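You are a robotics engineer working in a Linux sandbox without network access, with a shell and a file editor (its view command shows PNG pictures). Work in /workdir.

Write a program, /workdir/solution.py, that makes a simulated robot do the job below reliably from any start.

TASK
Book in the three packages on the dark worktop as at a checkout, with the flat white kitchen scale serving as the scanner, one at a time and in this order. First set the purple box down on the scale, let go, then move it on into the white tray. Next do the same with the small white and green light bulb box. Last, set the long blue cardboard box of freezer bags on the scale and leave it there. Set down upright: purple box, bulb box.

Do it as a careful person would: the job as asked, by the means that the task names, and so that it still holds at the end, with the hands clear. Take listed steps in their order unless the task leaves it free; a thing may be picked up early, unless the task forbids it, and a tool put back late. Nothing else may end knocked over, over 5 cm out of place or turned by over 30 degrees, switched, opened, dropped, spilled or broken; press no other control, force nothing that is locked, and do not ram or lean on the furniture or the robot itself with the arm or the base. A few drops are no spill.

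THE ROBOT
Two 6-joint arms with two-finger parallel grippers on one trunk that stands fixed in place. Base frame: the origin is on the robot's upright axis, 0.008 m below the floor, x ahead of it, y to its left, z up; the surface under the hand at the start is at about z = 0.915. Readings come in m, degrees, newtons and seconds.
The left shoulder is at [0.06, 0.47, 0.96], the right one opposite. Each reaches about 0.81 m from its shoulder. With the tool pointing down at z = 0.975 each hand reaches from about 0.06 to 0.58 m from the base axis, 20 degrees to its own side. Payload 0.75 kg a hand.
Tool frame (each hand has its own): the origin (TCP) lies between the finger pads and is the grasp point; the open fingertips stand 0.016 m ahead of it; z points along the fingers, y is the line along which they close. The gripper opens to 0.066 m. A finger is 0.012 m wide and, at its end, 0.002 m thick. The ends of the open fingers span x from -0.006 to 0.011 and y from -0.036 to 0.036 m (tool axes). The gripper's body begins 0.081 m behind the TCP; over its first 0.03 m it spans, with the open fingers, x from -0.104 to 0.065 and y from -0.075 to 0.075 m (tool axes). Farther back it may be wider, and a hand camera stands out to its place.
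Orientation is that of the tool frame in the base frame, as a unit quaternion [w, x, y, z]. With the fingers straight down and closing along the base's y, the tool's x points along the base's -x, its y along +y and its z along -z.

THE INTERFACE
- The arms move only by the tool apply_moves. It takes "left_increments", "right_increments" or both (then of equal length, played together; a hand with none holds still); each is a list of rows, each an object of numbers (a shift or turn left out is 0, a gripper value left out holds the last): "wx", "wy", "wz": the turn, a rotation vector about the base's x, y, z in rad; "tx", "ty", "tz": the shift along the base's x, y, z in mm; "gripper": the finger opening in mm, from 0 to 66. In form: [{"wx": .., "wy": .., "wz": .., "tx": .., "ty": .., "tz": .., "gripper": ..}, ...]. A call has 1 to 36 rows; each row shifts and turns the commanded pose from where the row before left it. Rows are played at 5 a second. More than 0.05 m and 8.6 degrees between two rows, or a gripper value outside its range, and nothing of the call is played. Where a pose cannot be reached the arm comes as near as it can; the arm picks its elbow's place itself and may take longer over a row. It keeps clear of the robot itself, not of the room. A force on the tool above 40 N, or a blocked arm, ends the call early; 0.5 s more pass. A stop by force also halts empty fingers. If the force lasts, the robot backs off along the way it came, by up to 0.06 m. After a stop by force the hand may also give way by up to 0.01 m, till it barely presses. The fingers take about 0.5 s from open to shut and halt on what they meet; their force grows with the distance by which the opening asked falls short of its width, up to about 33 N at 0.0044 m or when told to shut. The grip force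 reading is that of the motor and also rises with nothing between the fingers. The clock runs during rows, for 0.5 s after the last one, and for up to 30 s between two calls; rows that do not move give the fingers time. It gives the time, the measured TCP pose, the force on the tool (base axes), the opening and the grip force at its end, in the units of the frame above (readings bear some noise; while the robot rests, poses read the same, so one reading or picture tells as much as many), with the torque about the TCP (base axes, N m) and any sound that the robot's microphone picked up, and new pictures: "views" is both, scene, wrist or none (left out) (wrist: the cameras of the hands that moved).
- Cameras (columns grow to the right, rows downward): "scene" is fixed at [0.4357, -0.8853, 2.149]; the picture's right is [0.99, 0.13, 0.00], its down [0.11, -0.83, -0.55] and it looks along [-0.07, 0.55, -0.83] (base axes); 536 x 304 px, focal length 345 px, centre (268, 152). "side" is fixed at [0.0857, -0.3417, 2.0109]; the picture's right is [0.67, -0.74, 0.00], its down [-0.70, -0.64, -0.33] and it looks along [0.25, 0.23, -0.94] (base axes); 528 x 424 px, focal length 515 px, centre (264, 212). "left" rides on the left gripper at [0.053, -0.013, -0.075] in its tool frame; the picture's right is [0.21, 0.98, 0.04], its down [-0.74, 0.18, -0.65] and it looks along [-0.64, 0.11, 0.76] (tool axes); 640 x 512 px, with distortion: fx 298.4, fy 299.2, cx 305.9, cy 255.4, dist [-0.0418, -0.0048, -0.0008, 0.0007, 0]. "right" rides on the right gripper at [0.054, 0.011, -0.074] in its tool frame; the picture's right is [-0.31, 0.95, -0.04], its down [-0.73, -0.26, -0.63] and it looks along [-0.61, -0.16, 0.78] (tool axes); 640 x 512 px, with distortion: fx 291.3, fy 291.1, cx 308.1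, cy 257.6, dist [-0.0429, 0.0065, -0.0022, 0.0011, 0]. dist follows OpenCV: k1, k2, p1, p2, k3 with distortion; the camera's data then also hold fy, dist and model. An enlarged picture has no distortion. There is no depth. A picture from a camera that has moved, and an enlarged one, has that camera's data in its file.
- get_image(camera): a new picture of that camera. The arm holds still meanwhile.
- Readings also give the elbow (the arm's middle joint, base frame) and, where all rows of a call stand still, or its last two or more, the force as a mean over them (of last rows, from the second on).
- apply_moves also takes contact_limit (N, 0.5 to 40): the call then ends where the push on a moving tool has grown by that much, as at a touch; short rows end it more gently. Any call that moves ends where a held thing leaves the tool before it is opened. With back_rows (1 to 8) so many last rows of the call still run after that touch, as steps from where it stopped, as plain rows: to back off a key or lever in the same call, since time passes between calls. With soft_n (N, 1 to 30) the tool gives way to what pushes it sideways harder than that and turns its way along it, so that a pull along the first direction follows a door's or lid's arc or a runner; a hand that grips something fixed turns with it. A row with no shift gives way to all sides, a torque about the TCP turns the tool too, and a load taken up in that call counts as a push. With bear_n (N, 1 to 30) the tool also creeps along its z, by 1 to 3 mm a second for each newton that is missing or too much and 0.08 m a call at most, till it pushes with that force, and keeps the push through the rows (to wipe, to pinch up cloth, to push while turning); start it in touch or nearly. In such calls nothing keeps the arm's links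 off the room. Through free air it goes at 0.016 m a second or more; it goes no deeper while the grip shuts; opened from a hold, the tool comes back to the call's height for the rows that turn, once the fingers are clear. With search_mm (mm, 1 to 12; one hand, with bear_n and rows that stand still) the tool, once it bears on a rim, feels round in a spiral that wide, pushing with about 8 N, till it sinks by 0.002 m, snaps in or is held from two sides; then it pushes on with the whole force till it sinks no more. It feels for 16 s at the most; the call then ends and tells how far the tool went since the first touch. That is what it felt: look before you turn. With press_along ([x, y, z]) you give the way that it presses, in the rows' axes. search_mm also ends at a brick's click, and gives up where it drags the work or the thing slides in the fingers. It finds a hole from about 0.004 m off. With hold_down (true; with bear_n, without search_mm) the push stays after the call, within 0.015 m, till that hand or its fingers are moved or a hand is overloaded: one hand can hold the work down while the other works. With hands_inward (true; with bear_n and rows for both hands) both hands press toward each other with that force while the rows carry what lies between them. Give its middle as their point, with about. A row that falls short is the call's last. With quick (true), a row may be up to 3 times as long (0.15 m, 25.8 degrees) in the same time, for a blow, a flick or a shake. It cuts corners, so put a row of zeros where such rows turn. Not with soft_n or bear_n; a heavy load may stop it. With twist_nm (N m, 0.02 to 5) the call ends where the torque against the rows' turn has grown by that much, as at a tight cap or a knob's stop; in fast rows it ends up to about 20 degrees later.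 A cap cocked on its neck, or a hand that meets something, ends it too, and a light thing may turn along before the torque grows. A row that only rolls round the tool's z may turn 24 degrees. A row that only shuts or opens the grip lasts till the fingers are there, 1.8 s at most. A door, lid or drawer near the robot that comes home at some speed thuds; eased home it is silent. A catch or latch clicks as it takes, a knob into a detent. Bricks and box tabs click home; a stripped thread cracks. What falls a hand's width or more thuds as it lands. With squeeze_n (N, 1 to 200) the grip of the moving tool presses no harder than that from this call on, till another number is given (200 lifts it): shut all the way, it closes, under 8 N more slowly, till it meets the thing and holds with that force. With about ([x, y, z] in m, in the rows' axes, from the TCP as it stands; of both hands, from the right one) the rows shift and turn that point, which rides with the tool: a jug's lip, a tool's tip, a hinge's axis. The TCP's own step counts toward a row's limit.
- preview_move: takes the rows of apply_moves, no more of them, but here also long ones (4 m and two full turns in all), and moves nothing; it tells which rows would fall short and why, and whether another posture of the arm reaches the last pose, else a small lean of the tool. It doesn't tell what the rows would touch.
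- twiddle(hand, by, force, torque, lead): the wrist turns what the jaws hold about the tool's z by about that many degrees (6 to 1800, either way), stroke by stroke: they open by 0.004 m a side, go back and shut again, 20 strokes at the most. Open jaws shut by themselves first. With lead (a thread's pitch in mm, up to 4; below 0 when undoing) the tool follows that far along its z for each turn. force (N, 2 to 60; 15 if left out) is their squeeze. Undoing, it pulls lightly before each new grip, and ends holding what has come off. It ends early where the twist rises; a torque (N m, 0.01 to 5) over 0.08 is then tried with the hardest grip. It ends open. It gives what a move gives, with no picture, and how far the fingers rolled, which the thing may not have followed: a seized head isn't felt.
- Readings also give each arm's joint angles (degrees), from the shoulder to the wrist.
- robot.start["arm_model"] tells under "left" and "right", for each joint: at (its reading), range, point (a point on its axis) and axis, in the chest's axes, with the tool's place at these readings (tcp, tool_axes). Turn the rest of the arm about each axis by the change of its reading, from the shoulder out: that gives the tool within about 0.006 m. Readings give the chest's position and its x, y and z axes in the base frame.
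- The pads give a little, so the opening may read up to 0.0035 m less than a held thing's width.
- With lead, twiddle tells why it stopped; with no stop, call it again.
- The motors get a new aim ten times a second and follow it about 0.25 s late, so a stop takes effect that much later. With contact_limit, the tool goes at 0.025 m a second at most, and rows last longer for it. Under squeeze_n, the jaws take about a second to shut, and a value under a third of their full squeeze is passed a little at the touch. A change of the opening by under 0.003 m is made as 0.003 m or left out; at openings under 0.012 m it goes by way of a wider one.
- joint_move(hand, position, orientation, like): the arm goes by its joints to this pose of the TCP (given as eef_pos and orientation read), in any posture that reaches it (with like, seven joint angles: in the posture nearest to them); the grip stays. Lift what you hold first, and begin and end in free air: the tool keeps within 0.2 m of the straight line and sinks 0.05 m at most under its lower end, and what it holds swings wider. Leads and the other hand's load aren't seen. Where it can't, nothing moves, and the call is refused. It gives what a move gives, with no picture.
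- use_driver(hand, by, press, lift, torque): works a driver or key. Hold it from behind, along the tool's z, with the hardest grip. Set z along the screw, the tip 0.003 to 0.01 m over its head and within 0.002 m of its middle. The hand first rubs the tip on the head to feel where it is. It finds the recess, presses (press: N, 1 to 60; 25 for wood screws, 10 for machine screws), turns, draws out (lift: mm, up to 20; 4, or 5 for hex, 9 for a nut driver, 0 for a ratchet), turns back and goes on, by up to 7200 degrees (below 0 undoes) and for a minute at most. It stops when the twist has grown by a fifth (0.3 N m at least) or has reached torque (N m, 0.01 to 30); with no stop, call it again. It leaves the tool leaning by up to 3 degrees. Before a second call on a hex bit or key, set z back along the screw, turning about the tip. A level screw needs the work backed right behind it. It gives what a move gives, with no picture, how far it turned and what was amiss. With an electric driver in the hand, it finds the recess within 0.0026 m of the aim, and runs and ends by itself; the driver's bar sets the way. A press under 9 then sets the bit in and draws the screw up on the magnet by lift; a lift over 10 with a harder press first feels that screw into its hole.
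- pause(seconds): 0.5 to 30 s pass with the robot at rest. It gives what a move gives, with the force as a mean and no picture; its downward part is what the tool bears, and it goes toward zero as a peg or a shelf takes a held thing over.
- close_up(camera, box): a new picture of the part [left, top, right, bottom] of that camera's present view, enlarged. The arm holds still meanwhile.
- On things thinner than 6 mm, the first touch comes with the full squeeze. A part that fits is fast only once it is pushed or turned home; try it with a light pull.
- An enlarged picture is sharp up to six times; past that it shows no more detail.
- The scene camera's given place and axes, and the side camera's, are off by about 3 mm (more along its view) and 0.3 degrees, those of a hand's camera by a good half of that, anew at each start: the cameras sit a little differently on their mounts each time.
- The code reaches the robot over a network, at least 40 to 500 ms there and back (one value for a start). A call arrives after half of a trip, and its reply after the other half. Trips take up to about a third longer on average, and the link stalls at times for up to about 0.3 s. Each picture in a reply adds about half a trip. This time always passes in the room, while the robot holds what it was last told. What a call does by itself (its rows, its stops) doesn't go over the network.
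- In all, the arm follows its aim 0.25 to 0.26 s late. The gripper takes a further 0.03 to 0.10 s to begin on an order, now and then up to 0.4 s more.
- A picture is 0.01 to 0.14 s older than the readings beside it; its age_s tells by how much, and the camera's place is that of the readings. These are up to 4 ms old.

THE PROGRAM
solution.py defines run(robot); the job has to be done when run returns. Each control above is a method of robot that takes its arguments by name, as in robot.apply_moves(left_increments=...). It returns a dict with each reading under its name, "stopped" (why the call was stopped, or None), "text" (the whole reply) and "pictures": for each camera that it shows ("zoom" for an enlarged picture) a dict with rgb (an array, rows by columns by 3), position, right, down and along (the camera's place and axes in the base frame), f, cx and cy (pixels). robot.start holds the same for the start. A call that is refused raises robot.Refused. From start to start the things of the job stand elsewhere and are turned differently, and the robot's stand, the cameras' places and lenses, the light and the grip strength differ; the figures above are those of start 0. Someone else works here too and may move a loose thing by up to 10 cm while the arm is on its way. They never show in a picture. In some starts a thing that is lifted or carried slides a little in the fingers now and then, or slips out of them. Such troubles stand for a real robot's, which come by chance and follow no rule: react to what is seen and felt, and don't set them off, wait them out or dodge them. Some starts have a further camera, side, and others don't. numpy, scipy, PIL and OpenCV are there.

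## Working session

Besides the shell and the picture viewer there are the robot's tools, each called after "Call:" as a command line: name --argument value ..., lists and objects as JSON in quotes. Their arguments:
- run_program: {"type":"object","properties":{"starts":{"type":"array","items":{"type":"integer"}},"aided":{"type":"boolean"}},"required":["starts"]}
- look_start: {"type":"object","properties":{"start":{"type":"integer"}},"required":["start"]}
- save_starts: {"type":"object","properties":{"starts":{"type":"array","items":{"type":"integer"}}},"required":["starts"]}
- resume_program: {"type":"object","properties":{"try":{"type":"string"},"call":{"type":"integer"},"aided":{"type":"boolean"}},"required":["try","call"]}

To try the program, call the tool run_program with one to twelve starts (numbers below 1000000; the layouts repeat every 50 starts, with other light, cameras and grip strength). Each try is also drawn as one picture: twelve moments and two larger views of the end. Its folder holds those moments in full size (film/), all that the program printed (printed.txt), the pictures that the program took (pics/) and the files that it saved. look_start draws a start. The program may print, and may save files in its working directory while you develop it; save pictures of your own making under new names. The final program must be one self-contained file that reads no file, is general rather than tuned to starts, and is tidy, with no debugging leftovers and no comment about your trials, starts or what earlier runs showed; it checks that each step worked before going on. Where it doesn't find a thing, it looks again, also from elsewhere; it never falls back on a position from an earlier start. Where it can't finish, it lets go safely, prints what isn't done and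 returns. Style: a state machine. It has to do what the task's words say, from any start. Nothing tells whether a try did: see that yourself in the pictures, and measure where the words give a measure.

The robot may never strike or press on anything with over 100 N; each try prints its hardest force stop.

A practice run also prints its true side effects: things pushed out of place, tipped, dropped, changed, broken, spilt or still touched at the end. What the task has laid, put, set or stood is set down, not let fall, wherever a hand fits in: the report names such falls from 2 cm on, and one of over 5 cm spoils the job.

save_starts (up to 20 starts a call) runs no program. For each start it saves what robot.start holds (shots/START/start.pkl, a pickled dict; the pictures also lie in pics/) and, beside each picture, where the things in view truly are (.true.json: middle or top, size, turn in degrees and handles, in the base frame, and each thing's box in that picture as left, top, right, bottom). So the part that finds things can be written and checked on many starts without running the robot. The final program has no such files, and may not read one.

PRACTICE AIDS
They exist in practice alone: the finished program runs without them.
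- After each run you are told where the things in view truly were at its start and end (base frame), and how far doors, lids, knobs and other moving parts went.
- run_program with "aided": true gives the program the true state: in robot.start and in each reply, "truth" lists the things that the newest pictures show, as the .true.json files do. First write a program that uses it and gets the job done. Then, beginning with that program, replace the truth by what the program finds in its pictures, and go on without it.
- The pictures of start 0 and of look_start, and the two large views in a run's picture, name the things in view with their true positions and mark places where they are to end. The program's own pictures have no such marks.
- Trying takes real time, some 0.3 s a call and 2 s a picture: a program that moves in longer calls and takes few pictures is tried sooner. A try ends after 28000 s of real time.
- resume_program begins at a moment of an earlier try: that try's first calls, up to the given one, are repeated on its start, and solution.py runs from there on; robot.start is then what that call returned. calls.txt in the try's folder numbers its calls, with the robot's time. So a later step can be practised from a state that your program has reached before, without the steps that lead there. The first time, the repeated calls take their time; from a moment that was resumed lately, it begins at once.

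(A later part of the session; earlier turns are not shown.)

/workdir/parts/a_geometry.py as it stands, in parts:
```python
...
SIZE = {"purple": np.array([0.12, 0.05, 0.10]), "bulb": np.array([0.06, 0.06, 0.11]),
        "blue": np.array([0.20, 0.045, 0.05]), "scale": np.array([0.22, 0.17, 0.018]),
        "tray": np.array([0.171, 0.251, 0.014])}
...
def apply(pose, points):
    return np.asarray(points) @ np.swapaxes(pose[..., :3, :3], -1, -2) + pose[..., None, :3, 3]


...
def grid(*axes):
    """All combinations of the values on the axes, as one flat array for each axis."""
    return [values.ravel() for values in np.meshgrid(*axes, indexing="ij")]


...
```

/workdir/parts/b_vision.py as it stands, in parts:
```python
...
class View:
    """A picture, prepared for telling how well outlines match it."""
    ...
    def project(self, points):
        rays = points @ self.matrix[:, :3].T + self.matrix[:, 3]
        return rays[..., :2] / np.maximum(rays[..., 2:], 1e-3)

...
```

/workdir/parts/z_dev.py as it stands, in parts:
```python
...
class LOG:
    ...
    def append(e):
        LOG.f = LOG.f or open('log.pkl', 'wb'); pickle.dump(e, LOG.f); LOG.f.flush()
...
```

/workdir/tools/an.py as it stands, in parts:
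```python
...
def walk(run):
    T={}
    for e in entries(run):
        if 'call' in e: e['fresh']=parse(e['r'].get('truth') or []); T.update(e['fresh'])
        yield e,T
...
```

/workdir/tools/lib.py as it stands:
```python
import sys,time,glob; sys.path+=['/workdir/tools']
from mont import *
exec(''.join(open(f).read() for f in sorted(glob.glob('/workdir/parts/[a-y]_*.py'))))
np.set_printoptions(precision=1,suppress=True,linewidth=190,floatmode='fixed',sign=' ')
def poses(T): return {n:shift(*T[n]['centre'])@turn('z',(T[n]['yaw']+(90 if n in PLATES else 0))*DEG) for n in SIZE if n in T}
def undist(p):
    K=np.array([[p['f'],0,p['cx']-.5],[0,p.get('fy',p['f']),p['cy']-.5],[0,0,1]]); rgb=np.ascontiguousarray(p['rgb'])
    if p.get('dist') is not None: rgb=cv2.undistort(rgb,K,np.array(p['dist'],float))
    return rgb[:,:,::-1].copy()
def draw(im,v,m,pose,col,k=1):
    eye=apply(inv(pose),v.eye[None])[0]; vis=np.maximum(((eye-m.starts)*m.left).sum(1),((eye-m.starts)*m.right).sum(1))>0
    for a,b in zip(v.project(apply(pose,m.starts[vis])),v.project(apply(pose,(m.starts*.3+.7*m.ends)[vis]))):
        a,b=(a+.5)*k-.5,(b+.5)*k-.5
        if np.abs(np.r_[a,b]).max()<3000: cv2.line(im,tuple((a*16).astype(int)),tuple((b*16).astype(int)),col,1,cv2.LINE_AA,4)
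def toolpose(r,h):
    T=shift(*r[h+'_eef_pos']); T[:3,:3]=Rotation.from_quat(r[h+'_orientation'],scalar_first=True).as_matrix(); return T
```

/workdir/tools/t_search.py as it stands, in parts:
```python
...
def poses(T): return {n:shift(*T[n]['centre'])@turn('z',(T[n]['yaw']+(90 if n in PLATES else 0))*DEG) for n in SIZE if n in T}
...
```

View /workdir/v/a.png

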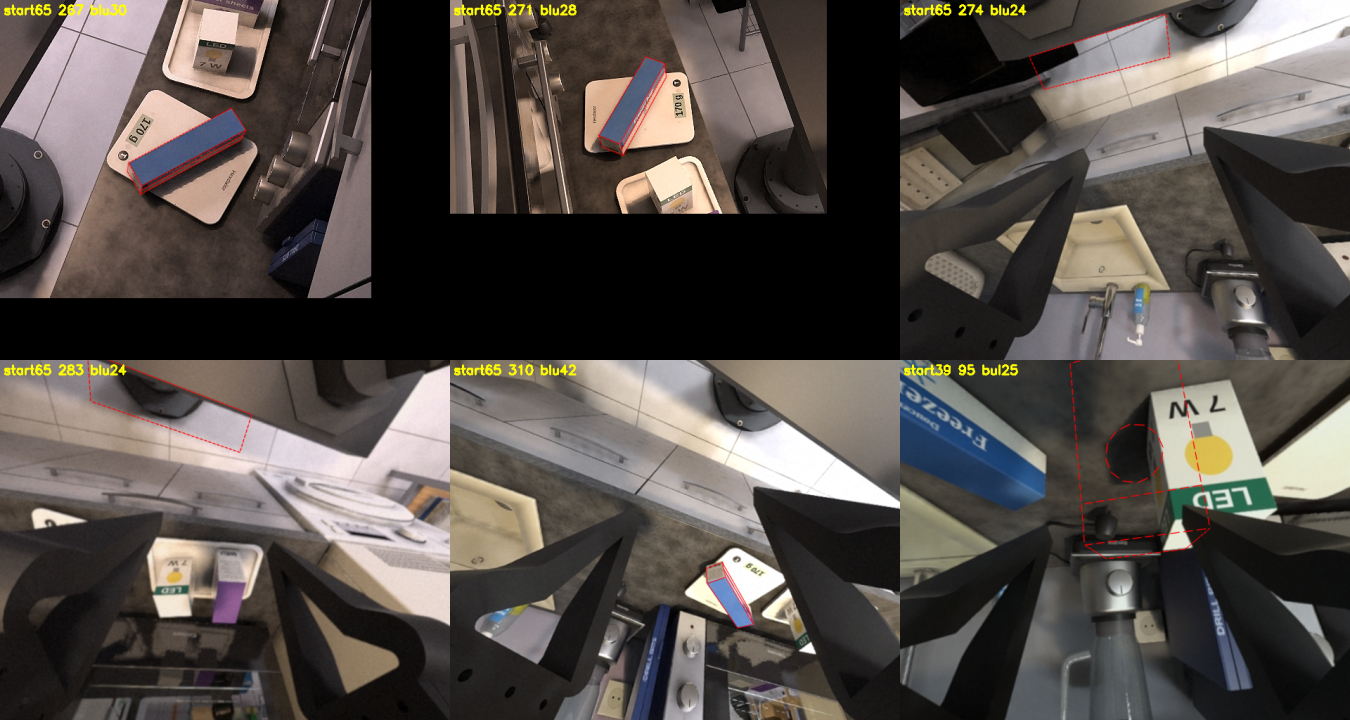

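```bash
cd /workdir && cat > tools/col.py <<'E'
exec(open('/workdir/tools/an.py').read().split("if __name__")[0])
rows=[]
def add(tag,pic,T):
    P=poses(T); v=View(pic); c=np.dstack([v.log[...,0]-v.log[...,1],v.log[...,2]-v.log[...,1]]); med=np.median(c[::4,::4].reshape(-1,2),0); r=[med]
    for n in('blue','purple','scale'):
        if n not in P: return
        x,y=grid(np.linspace(-.3,.3,5),np.linspace(-.2,.2,3)); q=v.project(apply(P[n],np.c_[x,y,x*0+.5]*SIZE[n])).astype(int)
        if (q<0).any() or (q>=v.free.shape[::-1]).any(): return
        r.append(np.median(c[q[:,1],q[:,0]],0))
    rows.append((tag,np.concatenate(r)))
for run in sorted(glob.glob('runs/0[01][01289]*/log.pkl')):
    got=set()
    for e,T in walk(run[:-8]):
        if 'state' in e: st=e
        if e.get('call')=='close_up' and st['state']=='survey' and e['kw']['camera'] not in got:
            got.add(e['kw']['camera']); add(run[14:-8]+e['kw']['camera'][:2],e['r']['pictures']['zoom'],T)
np.set_printoptions(precision=2)
for t,r in sorted(rows,key=lambda r:-(r[1][2]-np.clip(r[1][0],-.1,.1)))[:12]: print(t,r)
A=np.array([r for t,r in rows]); print(len(A)); print(A.min(0)); print(A.max(0)); B=A[:,2:]-np.tile(A[:,:2],3); print(B.min(0)); print(B.max(0))
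E
python tools/col.py
```

```text
4sc [ 0.04 -0.06  0.04 -0.06  0.30  0.40  0.05 -0.10]
65sc [ 0.15 -0.08 -0.15  0.22  0.40  0.30  0.15 -0.11]
2sc [ 0.04  0.10 -0.23  0.38  0.29  0.38 -0.00  0.08]
65si [ 0.12 -0.00 -0.17  0.32  0.38  0.37  0.16 -0.08]
2si [ 0.12 -0.00 -0.18  0.34  0.37  0.38  0.14 -0.05]
39sc [ 0.05 -0.03 -0.25  0.35  0.32  0.40  0.07 -0.09]
5si [ 0.05 -0.16 -0.26  0.27  0.31  0.26  0.05 -0.22]
5si [ 0.05 -0.16 -0.26  0.27  0.31  0.26  0.05 -0.22]
39si [ 0.06 -0.03 -0.25  0.36  0.33  0.38  0.09 -0.09]
1si [ 0.01 -0.12 -0.30  0.33  0.28  0.32 -0.00 -0.17]
22si [-0.01 -0.09 -0.32  0.32  0.28  0.32  0.01 -0.16]
31sc [ 0.00 -0.04 -0.31  0.33  0.30  0.38  0.02 -0.14]
29
[-0.01 -0.16 -0.39 -0.06  0.28  0.26 -0.03 -0.22]
[ 0.15  0.10  0.04  0.40  0.42  0.51  0.16  0.08]
[-0.43 -0.00  0.25  0.29 -0.06 -0.12]
[-0.00  0.45  0.32  0.53  0.04  0.05]
```

```bash
cd /workdir && ls && cat build.sh && wc -l parts/* && cat parts/a_geometry.py parts/b_vision.py
```

```text
bak
build.sh
parts
pics
runs
shots
solution.py
src
start0
tools
v
#!/bin/bash
# usage: build.sh            -> final ; build.sh "dict(extra=1)" -> dev
cd /workdir; cat parts/[a-y]_*.py > solution.py
if [ -n "$1" ]; then echo "DEV = $1" >> solution.py; cat parts/z_dev.py >> solution.py; fi
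python -c "import solution"
  131 parts/a_geometry.py
  212 parts/b_vision.py
  201 parts/c_arm.py
  208 parts/d_plan.py
  139 parts/e_layout.py
  353 parts/f_job.py
   42 parts/z_dev.py
 1286 total
"""Book in three packages on a kitchen scale, as at a checkout.

The right arm sets each box on the scale and the left arm moves it on into the tray.
Things are found by fitting their outlines to pictures: the fixed cameras give the
layout, and a hand's own camera guides it onto a box. Boxes are set down by touch.
`Checkout`, at the end of the file, is the state machine that runs the job.

Poses are 4 x 4 matrices in the base frame, and most functions take stacks of them.
Lengths are in m and angles in rad.
"""
import copy
import itertools
from collections import Counter, namedtuple

import cv2
import numpy as np
from numpy.linalg import inv, norm
from scipy.spatial.transform import Rotation

DEG = np.pi / 180
UP = np.array([0.0, 0.0, 1.0])
RANDOM = np.random.default_rng(0)
HOPELESS = 100  # the cost of what cannot be done

# ---------------------------------------------------------------- the job and its things

STEPS = [("purple", "scale"), ("purple", "tray"), ("bulb", "scale"), ("bulb", "tray"),
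         ("blue", "scale")]
BOXES = ("purple", "bulb", "blue")
PLATES = ("scale", "tray")
SIZE = {"purple": np.array([0.12, 0.05, 0.10]), "bulb": np.array([0.06, 0.06, 0.11]),
        "blue": np.array([0.20, 0.045, 0.05]), "scale": np.array([0.22, 0.17, 0.018]),
        "tray": np.array([0.171, 0.251, 0.014])}
# Turns about the upright after which a thing looks the same.
SYMMETRY = {name: np.arange(0, 360, {"bulb": 90, "scale": 360}.get(name, 180)) * DEG for name in SIZE}
# Where boxes stand on the scale and in the tray: middle (own frame) and half size.
BED = {"scale": (np.array([0.018, 0.0, 0.009]), np.array([0.070, 0.073])),
       "tray": (np.array([0.0, 0.0, -0.001]), np.array([0.068, 0.108]))}
TARE_BUTTON = np.array([-0.086, -0.055, 0.011])
WORKTOP = 0.908  # nominal; each hand finds its true height over the work by sight and touch
WORK_AREA = np.array([[0.18, -0.70], [0.66, 0.48]])


# ---------------------------------------------------------------- geometry

def shift(x=0.0, y=0.0, z=0.0):
    offset = np.stack(np.broadcast_arrays(x, y, z), -1)
    pose = np.tile(np.eye(4), offset.shape[:-1] + (1, 1))
    pose[..., :3, 3] = offset
    return pose


def turn(axis, angle):
    i, j = {"x": (1, 2), "y": (2, 0), "z": (0, 1)}[axis]
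    pose = np.tile(np.eye(4), np.shape(angle) + (1, 1))
    pose[..., i, i] = pose[..., j, j] = np.cos(angle)
    pose[..., j, i], pose[..., i, j] = np.sin(angle), -np.sin(angle)
    return pose


def apply(pose, points):
    return np.asarray(points) @ np.swapaxes(pose[..., :3, :3], -1, -2) + pose[..., None, :3, 3]


def nudged(pose, steps):
    """The pose after steps, each a shift and a rotation vector about the pose's origin."""
    result = shift(*(pose[..., :3, 3] + steps[..., :3]).T)
    result[..., :3, :3] = Rotation.from_rotvec(steps[..., 3:]).as_matrix() @ pose[..., :3, :3]
    return result


def step_between(a, b):
    """The step for `nudged` that takes pose a to pose b."""
    spin = Rotation.from_matrix(b[..., :3, :3] @ np.swapaxes(a[..., :3, :3], -1, -2))
    return np.concatenate([(b - a)[..., :3, 3], spin.as_rotvec()], -1)


def apart(a, b):
    return norm((a - b)[..., :3, 3], axis=-1)


def turned(a, b):
    return norm(step_between(a, b)[..., 3:], axis=-1)


def mileage(path):
    """How far each pose is along a path, with turns counted as the sweep of a hand."""
    legs = np.maximum(apart(path[:-1], path[1:]), 0.3 * turned(path[:-1], path[1:]))
    return np.r_[0, np.cumsum(legs + 1e-9)]


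def grid(*axes):
    """All combinations of the values on the axes, as one flat array for each axis."""
    return [values.ravel() for values in np.meshgrid(*axes, indexing="ij")]


def corners(pose, size):
    return apply(pose, np.array(list(itertools.product((-0.5, 0.5), repeat=3))) * size)


def distance(points, pose, size):
    """Signed distance of points from a block."""
    beyond = np.abs(apply(inv(pose), points)) - np.asarray(size) / 2
    return norm(np.maximum(beyond, 0), axis=-1) + np.minimum(beyond.max(-1), 0)


def ramp(value, low, high):
    return np.clip((value - low) / (high - low), 0, 1)


def crowding(room):
    """A cost that begins where room falls below 1 and is hopeless below 0."""
    return np.maximum(0, 1 - room) ** 2 + HOPELESS * (room < 0) * (1 - room)


def minimise(costs, dimensions, samples, rounds):
    """Cross-entropy search from a unit normal spread, through each cost function in turn."""
    mean, covariance, best = np.zeros(dimensions), np.eye(dimensions), samples // 6
    weights = np.log((best + 0.5) / np.arange(1, best + 1))
    weights /= weights.sum()
    for cost in costs:
        for _ in range(rounds):
            root = np.linalg.cholesky(covariance + 1e-8 * np.eye(dimensions))
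            steps = RANDOM.standard_normal((samples, dimensions)) @ root.T
            steps = steps[np.argsort(cost(mean + steps))[:best]]
            covariance = 0.3 * covariance + 0.7 * (steps.T * weights) @ steps
            mean = mean + weights @ steps
        covariance *= 1.5
    return mean


# ---------------------------------------------------------------- outlines of the things

class Outline:
    """The edges of a thing, cut into short pieces.

    A line is (start, end, left normal, left ink, right normal, right ink): for the face on
    either side of it, which way it looks and whether it bears the thing's colour.
    """

    def __init__(self, colour, lines, piece):
        rows = []
        for start, end, left, left_ink, right, right_ink in lines:
            count = max(1, round(norm(np.subtract(end, start)) / piece))
            cuts = np.linspace(start, end, count + 1)
            rows += [np.r_[a, b, left, right, left_ink, right_ink] for a, b in zip(cuts, cuts[1:])]
        rows = np.array(rows, "f4")
        self.colour, self.piece = colour, piece
        self.starts, self.ends, self.left, self.right = np.split(rows[:, :12], 4, axis=1)
        self.left_ink, self.right_ink = rows[:, 12:].T


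def oval(middle, u, v, count):
    return [middle + u * np.cos(a) + v * np.sin(a) for a in np.linspace(0, 2 * np.pi, count + 1)]


def border(points, normal, ink=1):
    """Lines along points on one face, with the colour on their left (ink 1) or right (0)."""
    return [(a, b, normal, ink, normal, 1 - ink) for a, b in zip(points, points[1:])]


def carton_lines(size, band, lamp=False):
    """A carton with a coloured band (depth at its left and right end) below the lid.

    A lamp's carton has a white lid, and the band and a yellow bulb on all four sides;
    the others have a coloured lid and white ends.
    """
    lines, lid = [], UP * size[2] / 2
    for side in range(4):
        normal, along = np.round(turn("z", side * np.pi / 2)[:3, :2].T)
        middle, half = normal * size[side % 2] / 2, along * size[1 - side % 2] / 2
        left, right = middle - half, middle + half
        ink, next_ink = lamp or side % 2, lamp or 1 - side % 2
        seam = right + lid - UP * band[1 if ink else 0]
        lines += [(right + lid, left + lid, normal, ink, UP, -1 if lamp else 1),
                  (left - lid, right - lid, normal, 0, -UP, 0),
                  (right - lid, seam, normal, 0, along, 0),
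                  (seam, right + lid, normal, ink, along, next_ink)]
        if ink:
            lines += border([left + lid - UP * band[0], seam], normal)
        if lamp:
            lines += border(oval(middle + 0.01 * UP, 0.015 * along, 0.0168 * UP, 12), normal)
    return lines


def plate_lines(size, radius):
    rim = []
    for quarter, signs in enumerate([(1, 1, 1), (-1, 1, 1), (-1, -1, 1), (1, -1, 1)]):
        circle = oval((size / 2 - [radius, radius, 0]) * signs, *(radius * np.eye(3)[:2]), 12)
        rim += circle[3 * quarter:3 * quarter + 4]
    return border(rim + rim[:1], UP)


def scale_lines():
    button = border(oval(TARE_BUTTON, *(0.009 * np.eye(3)[:2]), 8), UP, ink=0)
    display = [(-0.086 + 0.012 * x, 0.03 * y, 0.009)
               for x, y in [(1, 1), (-1, 1), (-1, -1), (1, -1), (1, 1)]]
    return plate_lines(SIZE["scale"], 0.022) + 2 * button + border(display, UP, ink=0)


def fingertip_lines():
    """The open fingertips as the hand's camera sees them against something white."""
    edge = np.array([(11, 41.8, 0), (7.7, 35, 16), (7.7, 33, 16), (-2, 33, 16), (-7.7, 34.5, 0)])
    to_camera = (0.5, 0, -0.85)
    return (border(edge / 1000, to_camera, ink=0)
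            + border(edge * [1, -1, 1] / 1000, to_camera, ink=1))


LOOKS = {"purple": ("purple", carton_lines(SIZE["purple"], (0.056, 0.048))),
         "bulb": ("green", carton_lines(SIZE["bulb"], (0.0215, 0.0215), lamp=True)),
         "blue": ("blue", carton_lines(SIZE["blue"], (0.0255, 0.0255))),
         "scale": ("white", scale_lines()),
         "tray": ("white", plate_lines(SIZE["tray"], 0.029))}
FINE = {name: Outline(*looks, 0.006) for name, looks in LOOKS.items()}
ROUGH = {name: Outline(*looks, 0.03) for name, looks in LOOKS.items()}
FINGERTIPS = Outline("white", fingertip_lines(), 0.002)


# ---------------------------------------------------------------- seeing

SLACKS = (0.008, 0.004, 0.002, 0.001, 0.0005)  # a fit narrows down through these


def blur(image, sigma):
    return cv2.GaussianBlur(image, (0, 0), sigma)


def slopes(image):
    return cv2.Sobel(image, -1, 1, 0) / 8, cv2.Sobel(image, -1, 0, 1) / 8


class View:
    """A picture, prepared for telling how well outlines match it."""

    def __init__(self, picture, correction=np.eye(4)):
        lens = np.array([[picture["f"], 0, picture["cx"] - 0.5],
                         [0, picture.get("fy", picture["f"]), picture["cy"] - 0.5], [0, 0, 1]])
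        rgb = np.ascontiguousarray(picture["rgb"])
        if picture.get("dist") is not None:
            rgb = cv2.undistort(rgb, lens, np.array(picture["dist"], float))
        camera = shift(*picture["position"])
        camera[:3, :3] = np.transpose([picture["right"], picture["down"], picture["along"]])
        camera = correction @ camera
        self.focal, self.eye, self.matrix = picture["f"], camera[:3, 3], lens @ inv(camera)[:3]
        self.free, self.fields = np.ones(rgb.shape[:2], "f4"), {}
        smooth = blur(rgb.astype("f4"), 0.9)
        self.log = np.log(smooth + 12)
        gx, gy = slopes(smooth)
        xx, yy, xy = (gx * gx).mean(2), (gy * gy).mean(2), (gx * gy).mean(2)
        contrast = cv2.dilate(xx + yy, np.ones((5, 5))) + (1 + 0.012 * smooth.mean(2)) ** 2
        self.edges = np.dstack([xx - yy, 2 * xy]) / contrast[..., None]

    def project(self, points):
        rays = points @ self.matrix[:, :3].T + self.matrix[:, 3]
        return rays[..., :2] / np.maximum(rays[..., 2:], 1e-3)

    def without(self, solids):
        """This view with all that convex solids (given by points) cover left out."""
        view = copy.copy(self)
        view.free, view.fields = self.free.copy(), {}
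        for points in solids:
            points = points[points @ self.matrix[2, :3] + self.matrix[2, 3] > 0.005]
            if len(points):
                cv2.fillConvexPoly(view.free, cv2.convexHull(self.project(points).astype("i4")), 0)
        return view

    def tint(self, colour):
        """How much each pixel has of a colour. With green, yellow counts too and white against."""
        white = self.log.mean(2) / 0.6
        if colour == "white":
            return white
        red, blue = (self.log[..., channel] - self.log[..., 1] for channel in (0, 2))
        red, blue = (c - np.clip(np.median(c[::4, ::4]), -0.1, 0.1) for c in (red, blue))
        if colour == "purple":
            return ramp(np.minimum(1.3 * red, blue), 0.1, 0.26)
        if colour == "blue":
            return ramp(np.minimum(-red, 2 * blue), 0.15, 0.35) * ramp(-red - 0.7 * blue, -0.1, 0.05)
        green = ramp(np.minimum(-red, 0.45 - 3 * blue), 0.12, 0.32)
        yellow = ramp(np.minimum(-blue - 1.2 * red, 1 + 8 * red), 0.25, 0.45)
        return np.maximum(green, yellow) - 0.5 * white

    def field(self, colour, sigma):
        """Edge directions (as doubled angles) and the colour's gradient, spread by sigma px."""
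        if colour not in self.fields:
            rise = np.dstack(slopes(blur(self.tint(colour).astype("f4"), 0.8))) / 0.36
            rise /= np.maximum(cv2.dilate(norm(rise, axis=2), np.ones((5, 5))), 1)[..., None]
            self.fields[colour] = np.dstack([self.edges, rise]) * self.free[..., None]
        sigma = 2 ** (round(2 * np.log2(np.clip(sigma, 0.7, 24))) / 2)
        if (colour, sigma) not in self.fields:
            gain = np.float32(np.hypot(1, sigma / 1.1))
            self.fields[colour, sigma] = blur(self.fields[colour], sigma) * gain
        return self.fields[colour, sigma]

    def match(self, outline, poses, slack):
        """From 0 to about 1: how well the outline shows at each pose, to within slack."""
        matrices = (self.matrix @ poses).astype("f4")
        eye = np.einsum("nji,nj->ni", poses[:, :3, :3], self.eye - poses[:, :3, 3]).astype("f4")
        reach = norm(eye, axis=1, keepdims=True)
        a, b = (matrices[:, :, :3] @ ends.T + matrices[:, :, 3:]
                for ends in (outline.starts, outline.ends))
        depth = np.maximum(a[:, 2], 1e-3)
        a, b = (np.swapaxes(p[:, :2] / np.maximum(p[:, 2:], 1e-3), 0, 1) for p in (a, b))
        (u, v), (du, dv) = np.ascontiguousarray(a + b) / 2, b - a
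        length = np.sqrt(du * du + dv * dv) + 1e-6
        nx, ny = dv / length, -du / length
        length = np.minimum(length * depth / self.focal, 1.5 * outline.piece)
        left, right = (ramp((eye @ normal.T - (outline.starts * normal).sum(1)) / reach, 0, 0.2)
                       for normal in (outline.left, outline.right))
        field = self.field(outline.colour, slack * self.focal / float(np.median(reach)))
        field = cv2.remap(field, u, v, cv2.INTER_LINEAR)
        free = cv2.remap(self.free, u, v, cv2.INTER_NEAREST)
        edge = np.clip(field[..., 0] * (nx * nx - ny * ny) + field[..., 1] * 2 * nx * ny, -0.3, 1.2)
        ink = np.clip(field[..., 2] * nx + field[..., 3] * ny, -1.2, 1.2)
        inked = np.clip(left * outline.left_ink - right * outline.right_ink, -1, 1)
        terms = [(edge, length * np.maximum(left, right)), (ink, length * inked)]
        counted = 0.25 + 0.75 * free
        return sum((found * weight * free).sum(1) / ((np.abs(weight) * counted).sum(1) + 0.01)
                   for found, weight in terms) / 2

    def fit(self, outline, pose, spread, slacks=SLACKS):
        """The pose within about spread (a step) of a guess that matches best, and its match."""
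        spread = np.asarray(spread, float)

        def cost(slack):
            return lambda steps: (0.004 * (steps ** 2).sum(1)
                                  - self.match(outline, nudged(pose, steps * spread), slack))

        best = nudged(pose, minimise(map(cost, slacks), 6, 150, 5) * spread)
        return best, float(self.match(outline, best[None], 0.001)[0])

    def search(self, name, poses, spread, count):
        """Fits of a thing that begin at the most promising of many poses."""
        chunks = np.array_split(poses, len(poses) // 2000 + 1)
        scores = np.concatenate([self.match(ROUGH[name], chunk, 0.007) for chunk in chunks])
        fits = []
        for _ in range(count):
            guess = poses[np.argmax(scores)]
            fits.append(self.fit(FINE[name], guess, spread, (0.005, 0.0025, 0.001)))
            alike = np.abs(poses - guess)[:, :3, :3].max((1, 2)) < 0.5
            scores[alike & (apart(poses, guess) < 0.03)] = -1
        return fits
```

```bash
cd /workdir && cat parts/c_arm.py parts/d_plan.py
```

```text
# ---------------------------------------------------------------- the arms

UPPER_ARM, FOREARM, HAND_LENGTH = 0.3058, 0.30, 0.1997
JOINT_RANGE = np.array([[-170, -80, 18, -165, 10, -165], [170, 78, 155, 165, 121, 165]]) * DEG
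JOINT_COMFORT = np.array([20, 15, 20, 30, 12, 40]) * DEG
STRETCHED = 45 * DEG  # with the elbow bent less, the joints' friction reads as a great force
# The open hand as balls (x, y, z, radius) in the tool frame.
FINGER_BALLS = np.array([(x, side * y, z, radius) for side in (1, -1) for x, y, z, radius in [
    (0, 0.034, 0.012, 0.004), (0, 0.037, -0.002, 0.007), (0.007, 0.043, -0.022, 0.011),
    (-0.007, 0.043, -0.022, 0.011), (0.016, 0.049, -0.044, 0.013), (-0.016, 0.049, -0.044, 0.013)]])
BODY_BALLS = np.array([(0, y, -0.082, 0.022) for y in np.linspace(-0.058, 0.058, 5)] + [
    (0.052, 0.013, -0.08, 0.014), (0.052, -0.013, -0.08, 0.014), (-0.012, 0, -0.11, 0.032),
    (-0.088, 0, -0.112, 0.034), (0, 0, -0.15, 0.038), (0, 0, -0.2, 0.042)])
HAND_BALLS = np.r_[FINGER_BALLS, BODY_BALLS]
# Corners of a finger, a little enlarged; y counts outward from its pad.
FINGER_HULL = np.array([(9, -1, 17), (-3, -1, 17), (9, 3, 17), (22, 25, -26), (31, 29, -40),
                        (31, 3, -40), (-27, 3, -45), (-27, 27, -45), (-20, 3, -70)]) / 1000
OPENING_MM = 66
SQUEEZE_N = 16
BRISK, STEADY, GENTLE = 0.03, 0.015, 0.007  # travel in one row of a move


class Trouble(Exception):
    """A step did not work."""


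def links(angles):
    """Frames of elbow, wrist and tool, from the shoulder."""
    q = np.moveaxis(angles, -1, 0)
    elbow = turn("z", q[0]) @ turn("y", q[1]) @ shift(z=UPPER_ARM)
    wrist = elbow @ turn("y", q[2]) @ shift(z=FOREARM)
    return elbow, wrist, wrist @ turn("z", q[3]) @ turn("y", q[4]) @ turn("z", q[5]) @ shift(z=HAND_LENGTH)


def joint_angles(tool):
    """The inverse of `links`, with the elbow up."""
    wrist = tool[..., :3, 3] - HAND_LENGTH * tool[..., :3, 2]
    swing, reach = np.arctan2(wrist[..., 1], wrist[..., 0]), norm(wrist, axis=-1)
    cosine = (reach ** 2 - UPPER_ARM ** 2 - FOREARM ** 2) / (2 * UPPER_ARM * FOREARM)
    bend = np.arccos(np.clip(cosine, -1, 1))
    lean = (np.arccos(wrist[..., 2] / reach)
            - np.arctan2(FOREARM * np.sin(bend), UPPER_ARM + FOREARM * np.cos(bend)))
    hand = turn("y", -lean - bend) @ turn("z", -swing) @ tool
    return np.stack([swing, lean, bend, np.arctan2(hand[..., 1, 2], hand[..., 0, 2]),
                     np.arccos(np.clip(hand[..., 2, 2], -1, 1)),
                     np.arctan2(hand[..., 2, 1], -hand[..., 2, 0])], -1)


class Arm:
    """One arm with its gripper and camera; it allows for friction and false joint readings."""

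    def __init__(self, robot, name):
        self.robot, self.name, self.readings = robot, name, robot.start
        self.side = 1 if name == "left" else -1
        self.shoulder = shift(0.06, 0.47 * self.side, 0.96)
        # Offsets of the six joints and of the shoulder, and how sure they are.
        self.offsets = np.zeros(9)
        self.sureness = np.diag(np.r_[np.array([1.5, 1.5, 1.5, 3, 2, 3]) * DEG, 0.003, 0.003, 0.007] ** -2)
        self.camera_shift = np.eye(4)
        # Where each joint's command lies in its band of friction, from -1 to 1.
        self.lead = np.zeros(6)

    @property
    def gap(self):
        return self.readings[f"{self.name}_finger_gap"]

    @property
    def push(self):
        """The upward force on the tool, with the joints' friction in it."""
        return self.readings[f"{self.name}_contact_force"][2]

    @property
    def read_pose(self):
        w, x, y, z = self.readings[f"{self.name}_orientation"]
        pose = shift(*self.readings[f"{self.name}_eef_pos"])
        pose[:3, :3] = Rotation.from_quat([x, y, z, w]).as_matrix()
        return pose

    @property
    def pose(self):
        """Where the tool truly is, as far as that is known."""
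        return self.frames(self.offsets)[2]

    def frames(self, offsets):
        angles = joint_angles(inv(self.shoulder) @ self.read_pose) + offsets[..., :6]
        return [shift(*offsets[..., 6:].T) @ self.shoulder @ frame for frame in links(angles)]

    def angles_for(self, poses):
        return joint_angles(inv(shift(*self.offsets[6:]) @ self.shoulder) @ poses) - self.offsets[:6]

    def joint_room(self, poses):
        """How far each joint is from its limit at tool poses: 0 is at it, 1 and more is ample."""
        angles = self.angles_for(poses)
        return np.minimum(angles - JOINT_RANGE[0], JOINT_RANGE[1] - angles) / JOINT_COMFORT

    def strain(self, poses):
        """What it costs to hold the tool at these poses."""
        stretch = np.maximum(0, STRETCHED - self.angles_for(poses)[..., 2])
        return crowding(self.joint_room(poses)).sum(-1) + (stretch / (9 * DEG)) ** 2

    def learn(self, true_pose):
        """Update the offsets by least squares from a sighting of the tool, if it is credible."""
        weights = 1 / np.array([0.003, 0.003, 0.003, 1 * DEG, 1 * DEG, 1.5 * DEG])
        varied = self.frames(self.offsets + 1e-4 * np.eye(9))[2]
        effect = step_between(self.pose, varied) * weights / 1e-4
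        miss = step_between(self.pose, true_pose) * weights
        scatter = effect.T @ np.linalg.solve(self.sureness, effect) + np.eye(6)
        if miss @ np.linalg.solve(scatter, miss) < 30:
            self.sureness = self.sureness + effect @ effect.T
            self.offsets = self.offsets + np.linalg.solve(self.sureness, effect @ miss)

    def fingers(self):
        return [apply(self.pose, (FINGER_HULL + [0, self.gap / 2, 0]) * [1, side, 1]) for side in (1, -1)]

    def solids(self):
        """Convex solids that cover the arm, for leaving it out of pictures."""
        elbow, wrist, tool = self.frames(self.offsets)
        joints = [corners(frame, 0.065) for frame in (self.shoulder, elbow, wrist, tool @ shift(z=-0.11))]
        return (self.fingers() + [np.r_[a, b] for a, b in zip(joints, joints[1:])]
                + [corners(tool @ shift(z=-0.082), (0.045, 0.155, 0.03)),
                   corners(tool @ shift(-0.025, 0, -0.105), (0.185, 0.06, 0.05))])

    def picture(self):
        return self.robot.get_image(camera=self.name)["pictures"][self.name]

    def view(self, picture=None, frame=np.eye(4)):
        """The hand camera's view without the fingers, for poses that are given in a frame."""
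        correction = inv(frame) @ self.pose @ self.camera_shift @ inv(self.read_pose)
        fingers = [apply(inv(frame), finger) for finger in self.fingers()]
        return View(picture or self.picture(), correction).without(fingers)

    def find_fingertips(self, picture):
        """Correct the camera's place by where the open fingertips show, if they show well."""
        view = View(picture, inv(self.read_pose))
        pose, match = view.fit(FINGERTIPS, np.eye(4), [0.002, 0.0015, 0.002, 0, 0, 0.3 * DEG],
                               (0.002, 0.001, 0.0005, 0.0003))
        if match > 0.5:
            self.camera_shift = inv(pose)

    def play(self, rows, **options):
        """Play rows of increments, and return why they were stopped, or None."""
        for first in range(0, len(rows), 36):
            options[f"{self.name}_increments"] = rows[first:first + 36]
            self.readings = self.robot.apply_moves(**options)
            if self.readings["stopped"]:
                self.lead = np.zeros(6)
                break
        return self.readings["stopped"]

    def grip(self, opening_mm):
        self.play([{"gripper": opening_mm}] + [{}] * 4, squeeze_n=SQUEEZE_N)

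    def trace(self, path, pace):
        """Play a path, with each joint's command running ahead by as much as its friction takes."""
        along = mileage(path)
        marks = np.linspace(0, along[-1], int(along[-1] / pace) + 2)
        angles = np.transpose([np.interp(marks, along, joint) for joint in self.angles_for(path).T])
        leads = [self.lead]
        for change in np.diff(angles, axis=0):
            leads.append(np.clip(leads[-1] + change / (0.06 * DEG), -1, 1))
        friction = np.tile([0.15, 0.3, 0.38, 0.15, 0.22, 0.15], (len(angles), 1)) * DEG
        friction[:, 1] += 1.6 * DEG * norm(links(angles)[1][:, :2, 3], axis=1)
        aims = links(angles + friction * leads)[2]
        self.lead, rows = leads[-1], []
        for step in step_between(aims[:-1], aims[1:]):
            parts = int(max(norm(step[:3]) / 0.048, norm(step[3:]) / (8 * DEG))) + 1
            values = step * np.repeat([1000, 1], 3) / parts
            rows += [dict(zip(("tx", "ty", "tz", "wx", "wy", "wz"), values.tolist()))] * parts
        return self.play(rows + [{}])

    def follow(self, path, pace):
        """Move along a path of poses that begins near the tool.

        Friction alone can trip the force stop of a stretched arm, so that one tries again.
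        """
        for _ in range(3):
            fading = np.linspace(step_between(path[0], self.pose), 0, len(path))
            stopped = self.trace(nudged(path, fading), pace)
            if not stopped:
                return
            if "force" not in stopped or self.angles_for(self.pose)[2] > STRETCHED:
                break
            path, pace = path[np.argmin(apart(path[:-1], self.pose)):], pace / 2
        raise Trouble(stopped)

    def move(self, goal, pace=GENTLE):
        """Move straight to a pose."""
        self.follow(nudged(self.pose, np.linspace(0, step_between(self.pose, goal), 21)), pace)

    def miss(self, goal):
        """How far the tool is from a pose, along each of that pose's axes."""
        return np.abs((inv(goal) @ self.pose)[:3, 3])

    def settle(self, goal, tolerance, tries=3):
        """Move to a pose, again if need be, and tell whether the tool got there."""
        for _ in range(tries):
            if (self.miss(goal) > tolerance).any():
                self.move(goal)
        return (self.miss(goal) <= tolerance).all()


# ---------------------------------------------------------------- planning

# A grip is the tool's pose in a box's frame, a spot a pose at which to set the box down.
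# A lean tips the hand sideways about its fingertips, to reach a box that is far away.
Plan = namedtuple("Plan", "cost arm grip lean spot")
Options = namedtuple("Options", "poses costs")
LEAN_ANGLES = np.array([0, -6, 6, -12, 12]) * DEG
LEANS = shift(z=0.012) @ turn("x", LEAN_ANGLES) @ shift(z=-0.012)
CARRY_HEIGHT = 0.04  # of a box's foot over the worktop


def tool_pose(values):
    """The pose for x, y, z, heading, sideways lean, and forward tilt from straight down."""
    x, y, z, heading, lean, tilt = np.moveaxis(np.asarray(values), -1, 0)
    return shift(x, y, z) @ turn("z", heading) @ turn("x", lean) @ turn("y", np.pi - tilt)


def tool_values(arm, pose):
    """The inverse of `tool_pose`, with the heading counted as the arm's wrist can turn."""
    heading, lean, pitch = Rotation.from_matrix(pose[:3, :3]).as_euler("ZXY")
    swing = arm.angles_for(pose)[0]
    heading = swing + (heading - swing + np.pi) % (2 * np.pi) - np.pi
    return np.r_[pose[:3, 3], heading, lean, np.pi - pitch % (2 * np.pi)]


def parking(arm):
    return tool_pose([0.10, 0.27 * arm.side, 1.12, -75 * DEG * arm.side, 0, 10 * DEG])


def furniture(scale, tray):
    """Blocks (pose, size) to keep out of: the worktop, and the appliances round the checkout."""
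    across = (tray - scale)[:2, 3]
    heading = np.clip(np.arctan2(-across[0], across[1]) - 5 * DEG, -8 * DEG, 8 * DEG)
    room = shift(*scale[:2, 3], WORKTOP) @ turn("z", heading)
    return [(room @ shift(z=-0.5), (3, 3, 1)), (room @ shift(0.62, 0.3), (1, 1, 2)),
            (room @ shift(0.7), (1, 3, 2)), (room @ shift(0.33, 1.0), (1, 1, 2))]


def clearance(poses, balls, blocks):
    middles = apply(poses, balls[:, :3])
    gaps = [(distance(middles, *block) - balls[:, 3]).min(-1) for block in blocks]
    return np.min(gaps + [np.ones(poses.shape[:-2])], axis=0)


def foot_balls(name):
    """Points round the foot of a box, as balls of no size."""
    outline = ROUGH[name].starts
    points = outline[outline[:, 2] < 0.001 - SIZE[name][2] / 2]
    return np.c_[points, np.zeros(len(points))]


def reach_down(pose, name):
    """How far a box at this pose reaches below its middle."""
    return np.abs(pose[..., 2, :3]) @ SIZE[name] / 2


def options(poses, costs, limit=HOPELESS):
    """The poses that cost less than a limit, the cheapest first."""
    order = np.argsort(costs)[:np.count_nonzero(costs < limit)]
    return Options(poses[order], costs[order])


def grips(name):
    """The ways to grip a box across its width, coming from one of its ends."""
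    size = SIZE[name]
    offsets = np.arange(-3, 4) * 0.01 if name != "bulb" else [0.0]
    offset, shallow, tilt = grid(offsets, [0, 0.007], np.arange(-60, 76, 7.5) * DEG)
    pinch = max(size[2] / 2 - 0.028, 0.004) + shallow
    poses = shift(offset, 0, pinch) @ turn("y", np.pi - tilt) @ shift(z=-0.008)
    cost = (crowding(clearance(poses, BODY_BALLS, [(np.eye(4), size)]) / 0.015)
            + ((tilt - 10 * DEG) / (45 * DEG)) ** 2 + (offset / 0.013) ** 2 + shallow / 0.007)
    return options(poses, cost)


def all_round(name, holds):
    """These grips, and their twins on the other sides of the box."""
    twins = turn("z", SYMMETRY[name])[:, None] @ holds.poses
    return options(np.concatenate(twins), np.tile(holds.costs, len(twins)))


def way_in(name, grip):
    """How far back from a grip the fingers are just off the box, and well above its lid."""
    backs = np.arange(0, 0.14, 0.001)
    poses, fingers = grip @ shift(z=-backs), FINGER_BALLS * [1, 0, 1, 1]
    mouth, standoff = (backs[clearance(poses, fingers, [(np.eye(4), size)]) < gap].max(initial=0)
                       for size, gap in [(SIZE[name], 0.007), (SIZE[name] + [0.1, 0, 0], 0.02)])
    return mouth, standoff


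def spots(name, support, poses):
    """The spots for a box on the scale, in the tray, or on the worktop close to where it is."""
    steps = {"scale": (np.arange(-3, 1) * 0.012, np.arange(-3, 4) * 0.012),
             "tray": ([0.0], np.arange(-6, 7) * 0.01),
             "worktop": ([0.0], np.arange(-2, 3) * 0.01)}
    x, y, heading = grid(*steps[support], np.arange(0, 360, 10) * DEG)
    places = shift(x, y, SIZE[name][2] / 2) @ turn("z", heading)
    if support == "worktop":
        places = shift(*poses[name][:2, 3], WORKTOP) @ places
        to_plates = clearance(places, foot_balls(name), [(poses[p], SIZE[p]) for p in PLATES])
        return options(places, (y / 0.03) ** 2 + crowding((to_plates - 0.012) / 0.015))
    middle, half = BED[support]
    places = shift(*middle) @ places
    if support == "scale":
        to_button = distance(TARE_BUTTON[None], places, SIZE[name])[:, 0]
        costs = (x * x + y * y) / 0.035 ** 2 + crowding((to_button - 0.015) / 0.02)
    else:
        # The purple box goes to the far end, so that the next need not pass over it.
        to_rim = (half - np.abs(corners(places, SIZE[name])[..., :2])).min((1, 2))
        costs = ((y - (0.055 if name == "purple" else -0.05)) / 0.03) ** 2 + crowding(to_rim / 0.02)
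    return options(poses[support] @ places, costs)


class Planner:
    """Chooses grips, spots and routes among blocks, each a (pose, size).

    The first of the fixed blocks is the worktop. A box may touch that and the plates only.
    """

    def __init__(self, fixed, loose, plates):
        self.fixed, self.loose, self.plates = fixed, loose, plates

    def hand_cost(self, arm, poses):
        to_loose = clearance(poses, HAND_BALLS, self.loose)
        return (arm.strain(poses)
                + 3 * crowding(clearance(poses, HAND_BALLS, self.fixed + self.plates) / 0.022)
                + 6 * crowding((to_loose + 0.012) / 0.035) + 15 * ramp(-to_loose, -0.006, 0.012))

    def box_cost(self, name, poses):
        room = clearance(poses, foot_balls(name), self.fixed[1:] + self.loose)
        return 6 * crowding((room + 0.005) / 0.035)

    def visit_cost(self, arm, poses, lean=np.eye(4)):
        """The cost of taking or leaving a box with the tool at these poses."""
        visited = [poses @ shift(z=-back) for back in (0, 0.035, 0.07)] + [shift(z=0.03) @ poses]
        return np.max([self.hand_cost(arm, stack @ lean) for stack in visited], axis=0)

    def rough_cost(self, arm, poses):
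        """A quick estimate of `visit_cost`, from the joints and the nearest appliance alone."""
        return (arm.strain(shift(z=0.03) @ poses)
                + 3 * crowding(clearance(poses, BODY_BALLS[-3:], self.fixed[1:2]) / 0.025))

    def onward_cost(self, arm, name, places, ends):
        """What it would cost to move a box on from each of these places to one of the ends."""
        holds, costs = grips(name)
        best = [np.argmin(ends.costs + self.rough_cost(arm, ends.poses @ hold)) for hold in holds]
        costs = costs + ends.costs[best] + self.visit_cost(arm, ends.poses[best] @ holds)
        holds, costs = all_round(name, options(holds, np.minimum(costs, 50), costs.min() + 8))
        best = np.argmin([cost + self.rough_cost(arm, places @ hold)
                          for hold, cost in zip(holds, costs)], axis=0)
        return costs[best] + self.visit_cost(arm, places @ holds[best])

    def placing(self, arm, grip, ends):
        """The ends, with the cost of setting a box down there in a grip added."""
        return options(ends.poses, ends.costs + self.visit_cost(arm, ends.poses @ grip))

    def transfer(self, arm, name, pose, ends, failures):
        """The best plan to take a box from its pose to one of the ends, shunning failed grips."""
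        holds, costs = all_round(name, grips(name))
        for failed in failures:
            costs += 2 * (apart(pose @ holds, failed) < 0.03) * (turned(pose @ holds, failed) < 0.2)
        play = OPENING_MM / 1000 - SIZE[name][1]
        picks = np.array([self.visit_cost(arm, pose @ holds, lean) + (0.15 * angle / play) ** 2
                          for angle, lean in zip(LEAN_ANGLES, LEANS)])
        costs = costs + picks.min(0) + HOPELESS * (np.abs((pose @ holds)[:, 2, 1]) > 0.5)
        best = Plan(HOPELESS, arm, None, None, None)
        for index in np.argsort(costs):
            hopeful = options(ends.poses, ends.costs + costs[index], best.cost)
            if not len(hopeful.costs):
                break
            places, totals = self.placing(arm, holds[index], hopeful)
            if len(totals) and totals[0] < best.cost:
                lean = LEANS[np.argmin(picks[:, index])]
                best = Plan(totals[0], arm, holds[index], lean, places[0])
        return best

    def route(self, arm, goal, name=None, grip=None):
        """A smooth path to a pose, with an empty hand or with a box in a grip."""
        start, end = tool_values(arm, arm.pose), tool_values(arm, goal)
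        spread = np.array([0.07, 0.07, 0.07, 25 * DEG, 0, 0 if name else 12 * DEG])

        def curve(bends, count):
            t, bends = np.linspace(0, 1, count)[:, None], bends.reshape(-1, 2, 1, 6) * spread
            if name:
                bends[..., 2] = np.maximum(bends[..., 2], 0)
            bulge = 3 * t * (1 - t) * ((1 - t) * bends[:, 0] + t * bends[:, 1])
            return tool_pose(start + t * (end - start) + bulge)

        def hardship(bends):
            poses = curve(bends, 25)
            cost = self.hand_cost(arm, poses)
            if name:
                boxes = poses @ inv(grip)
                height = boxes[..., 2, 3] - reach_down(boxes, name) - WORKTOP
                cost += self.box_cost(name, boxes) + 5 * ramp(CARRY_HEIGHT - height, 0.008, 0.03)
            return cost

        def total(bends):
            rise = np.maximum(bends[:, [2, 8]], 0).sum(1) if name else 0
            return hardship(bends).mean(1) + 0.01 * (bends ** 2).sum(1) + 0.2 * rise

        bends = np.array([np.zeros(12), minimise([total], 12, 60, 10)])
        bends = bends[np.argmin(total(bends))]
        along = hardship(bends)[0]
        if (along >= HOPELESS).any() and along.max() > 1.2 * max(along[0], along[-1]):
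            raise Trouble(f"the {arm.name} hand has no clear way")
        return curve(bends, 61)[0]
```

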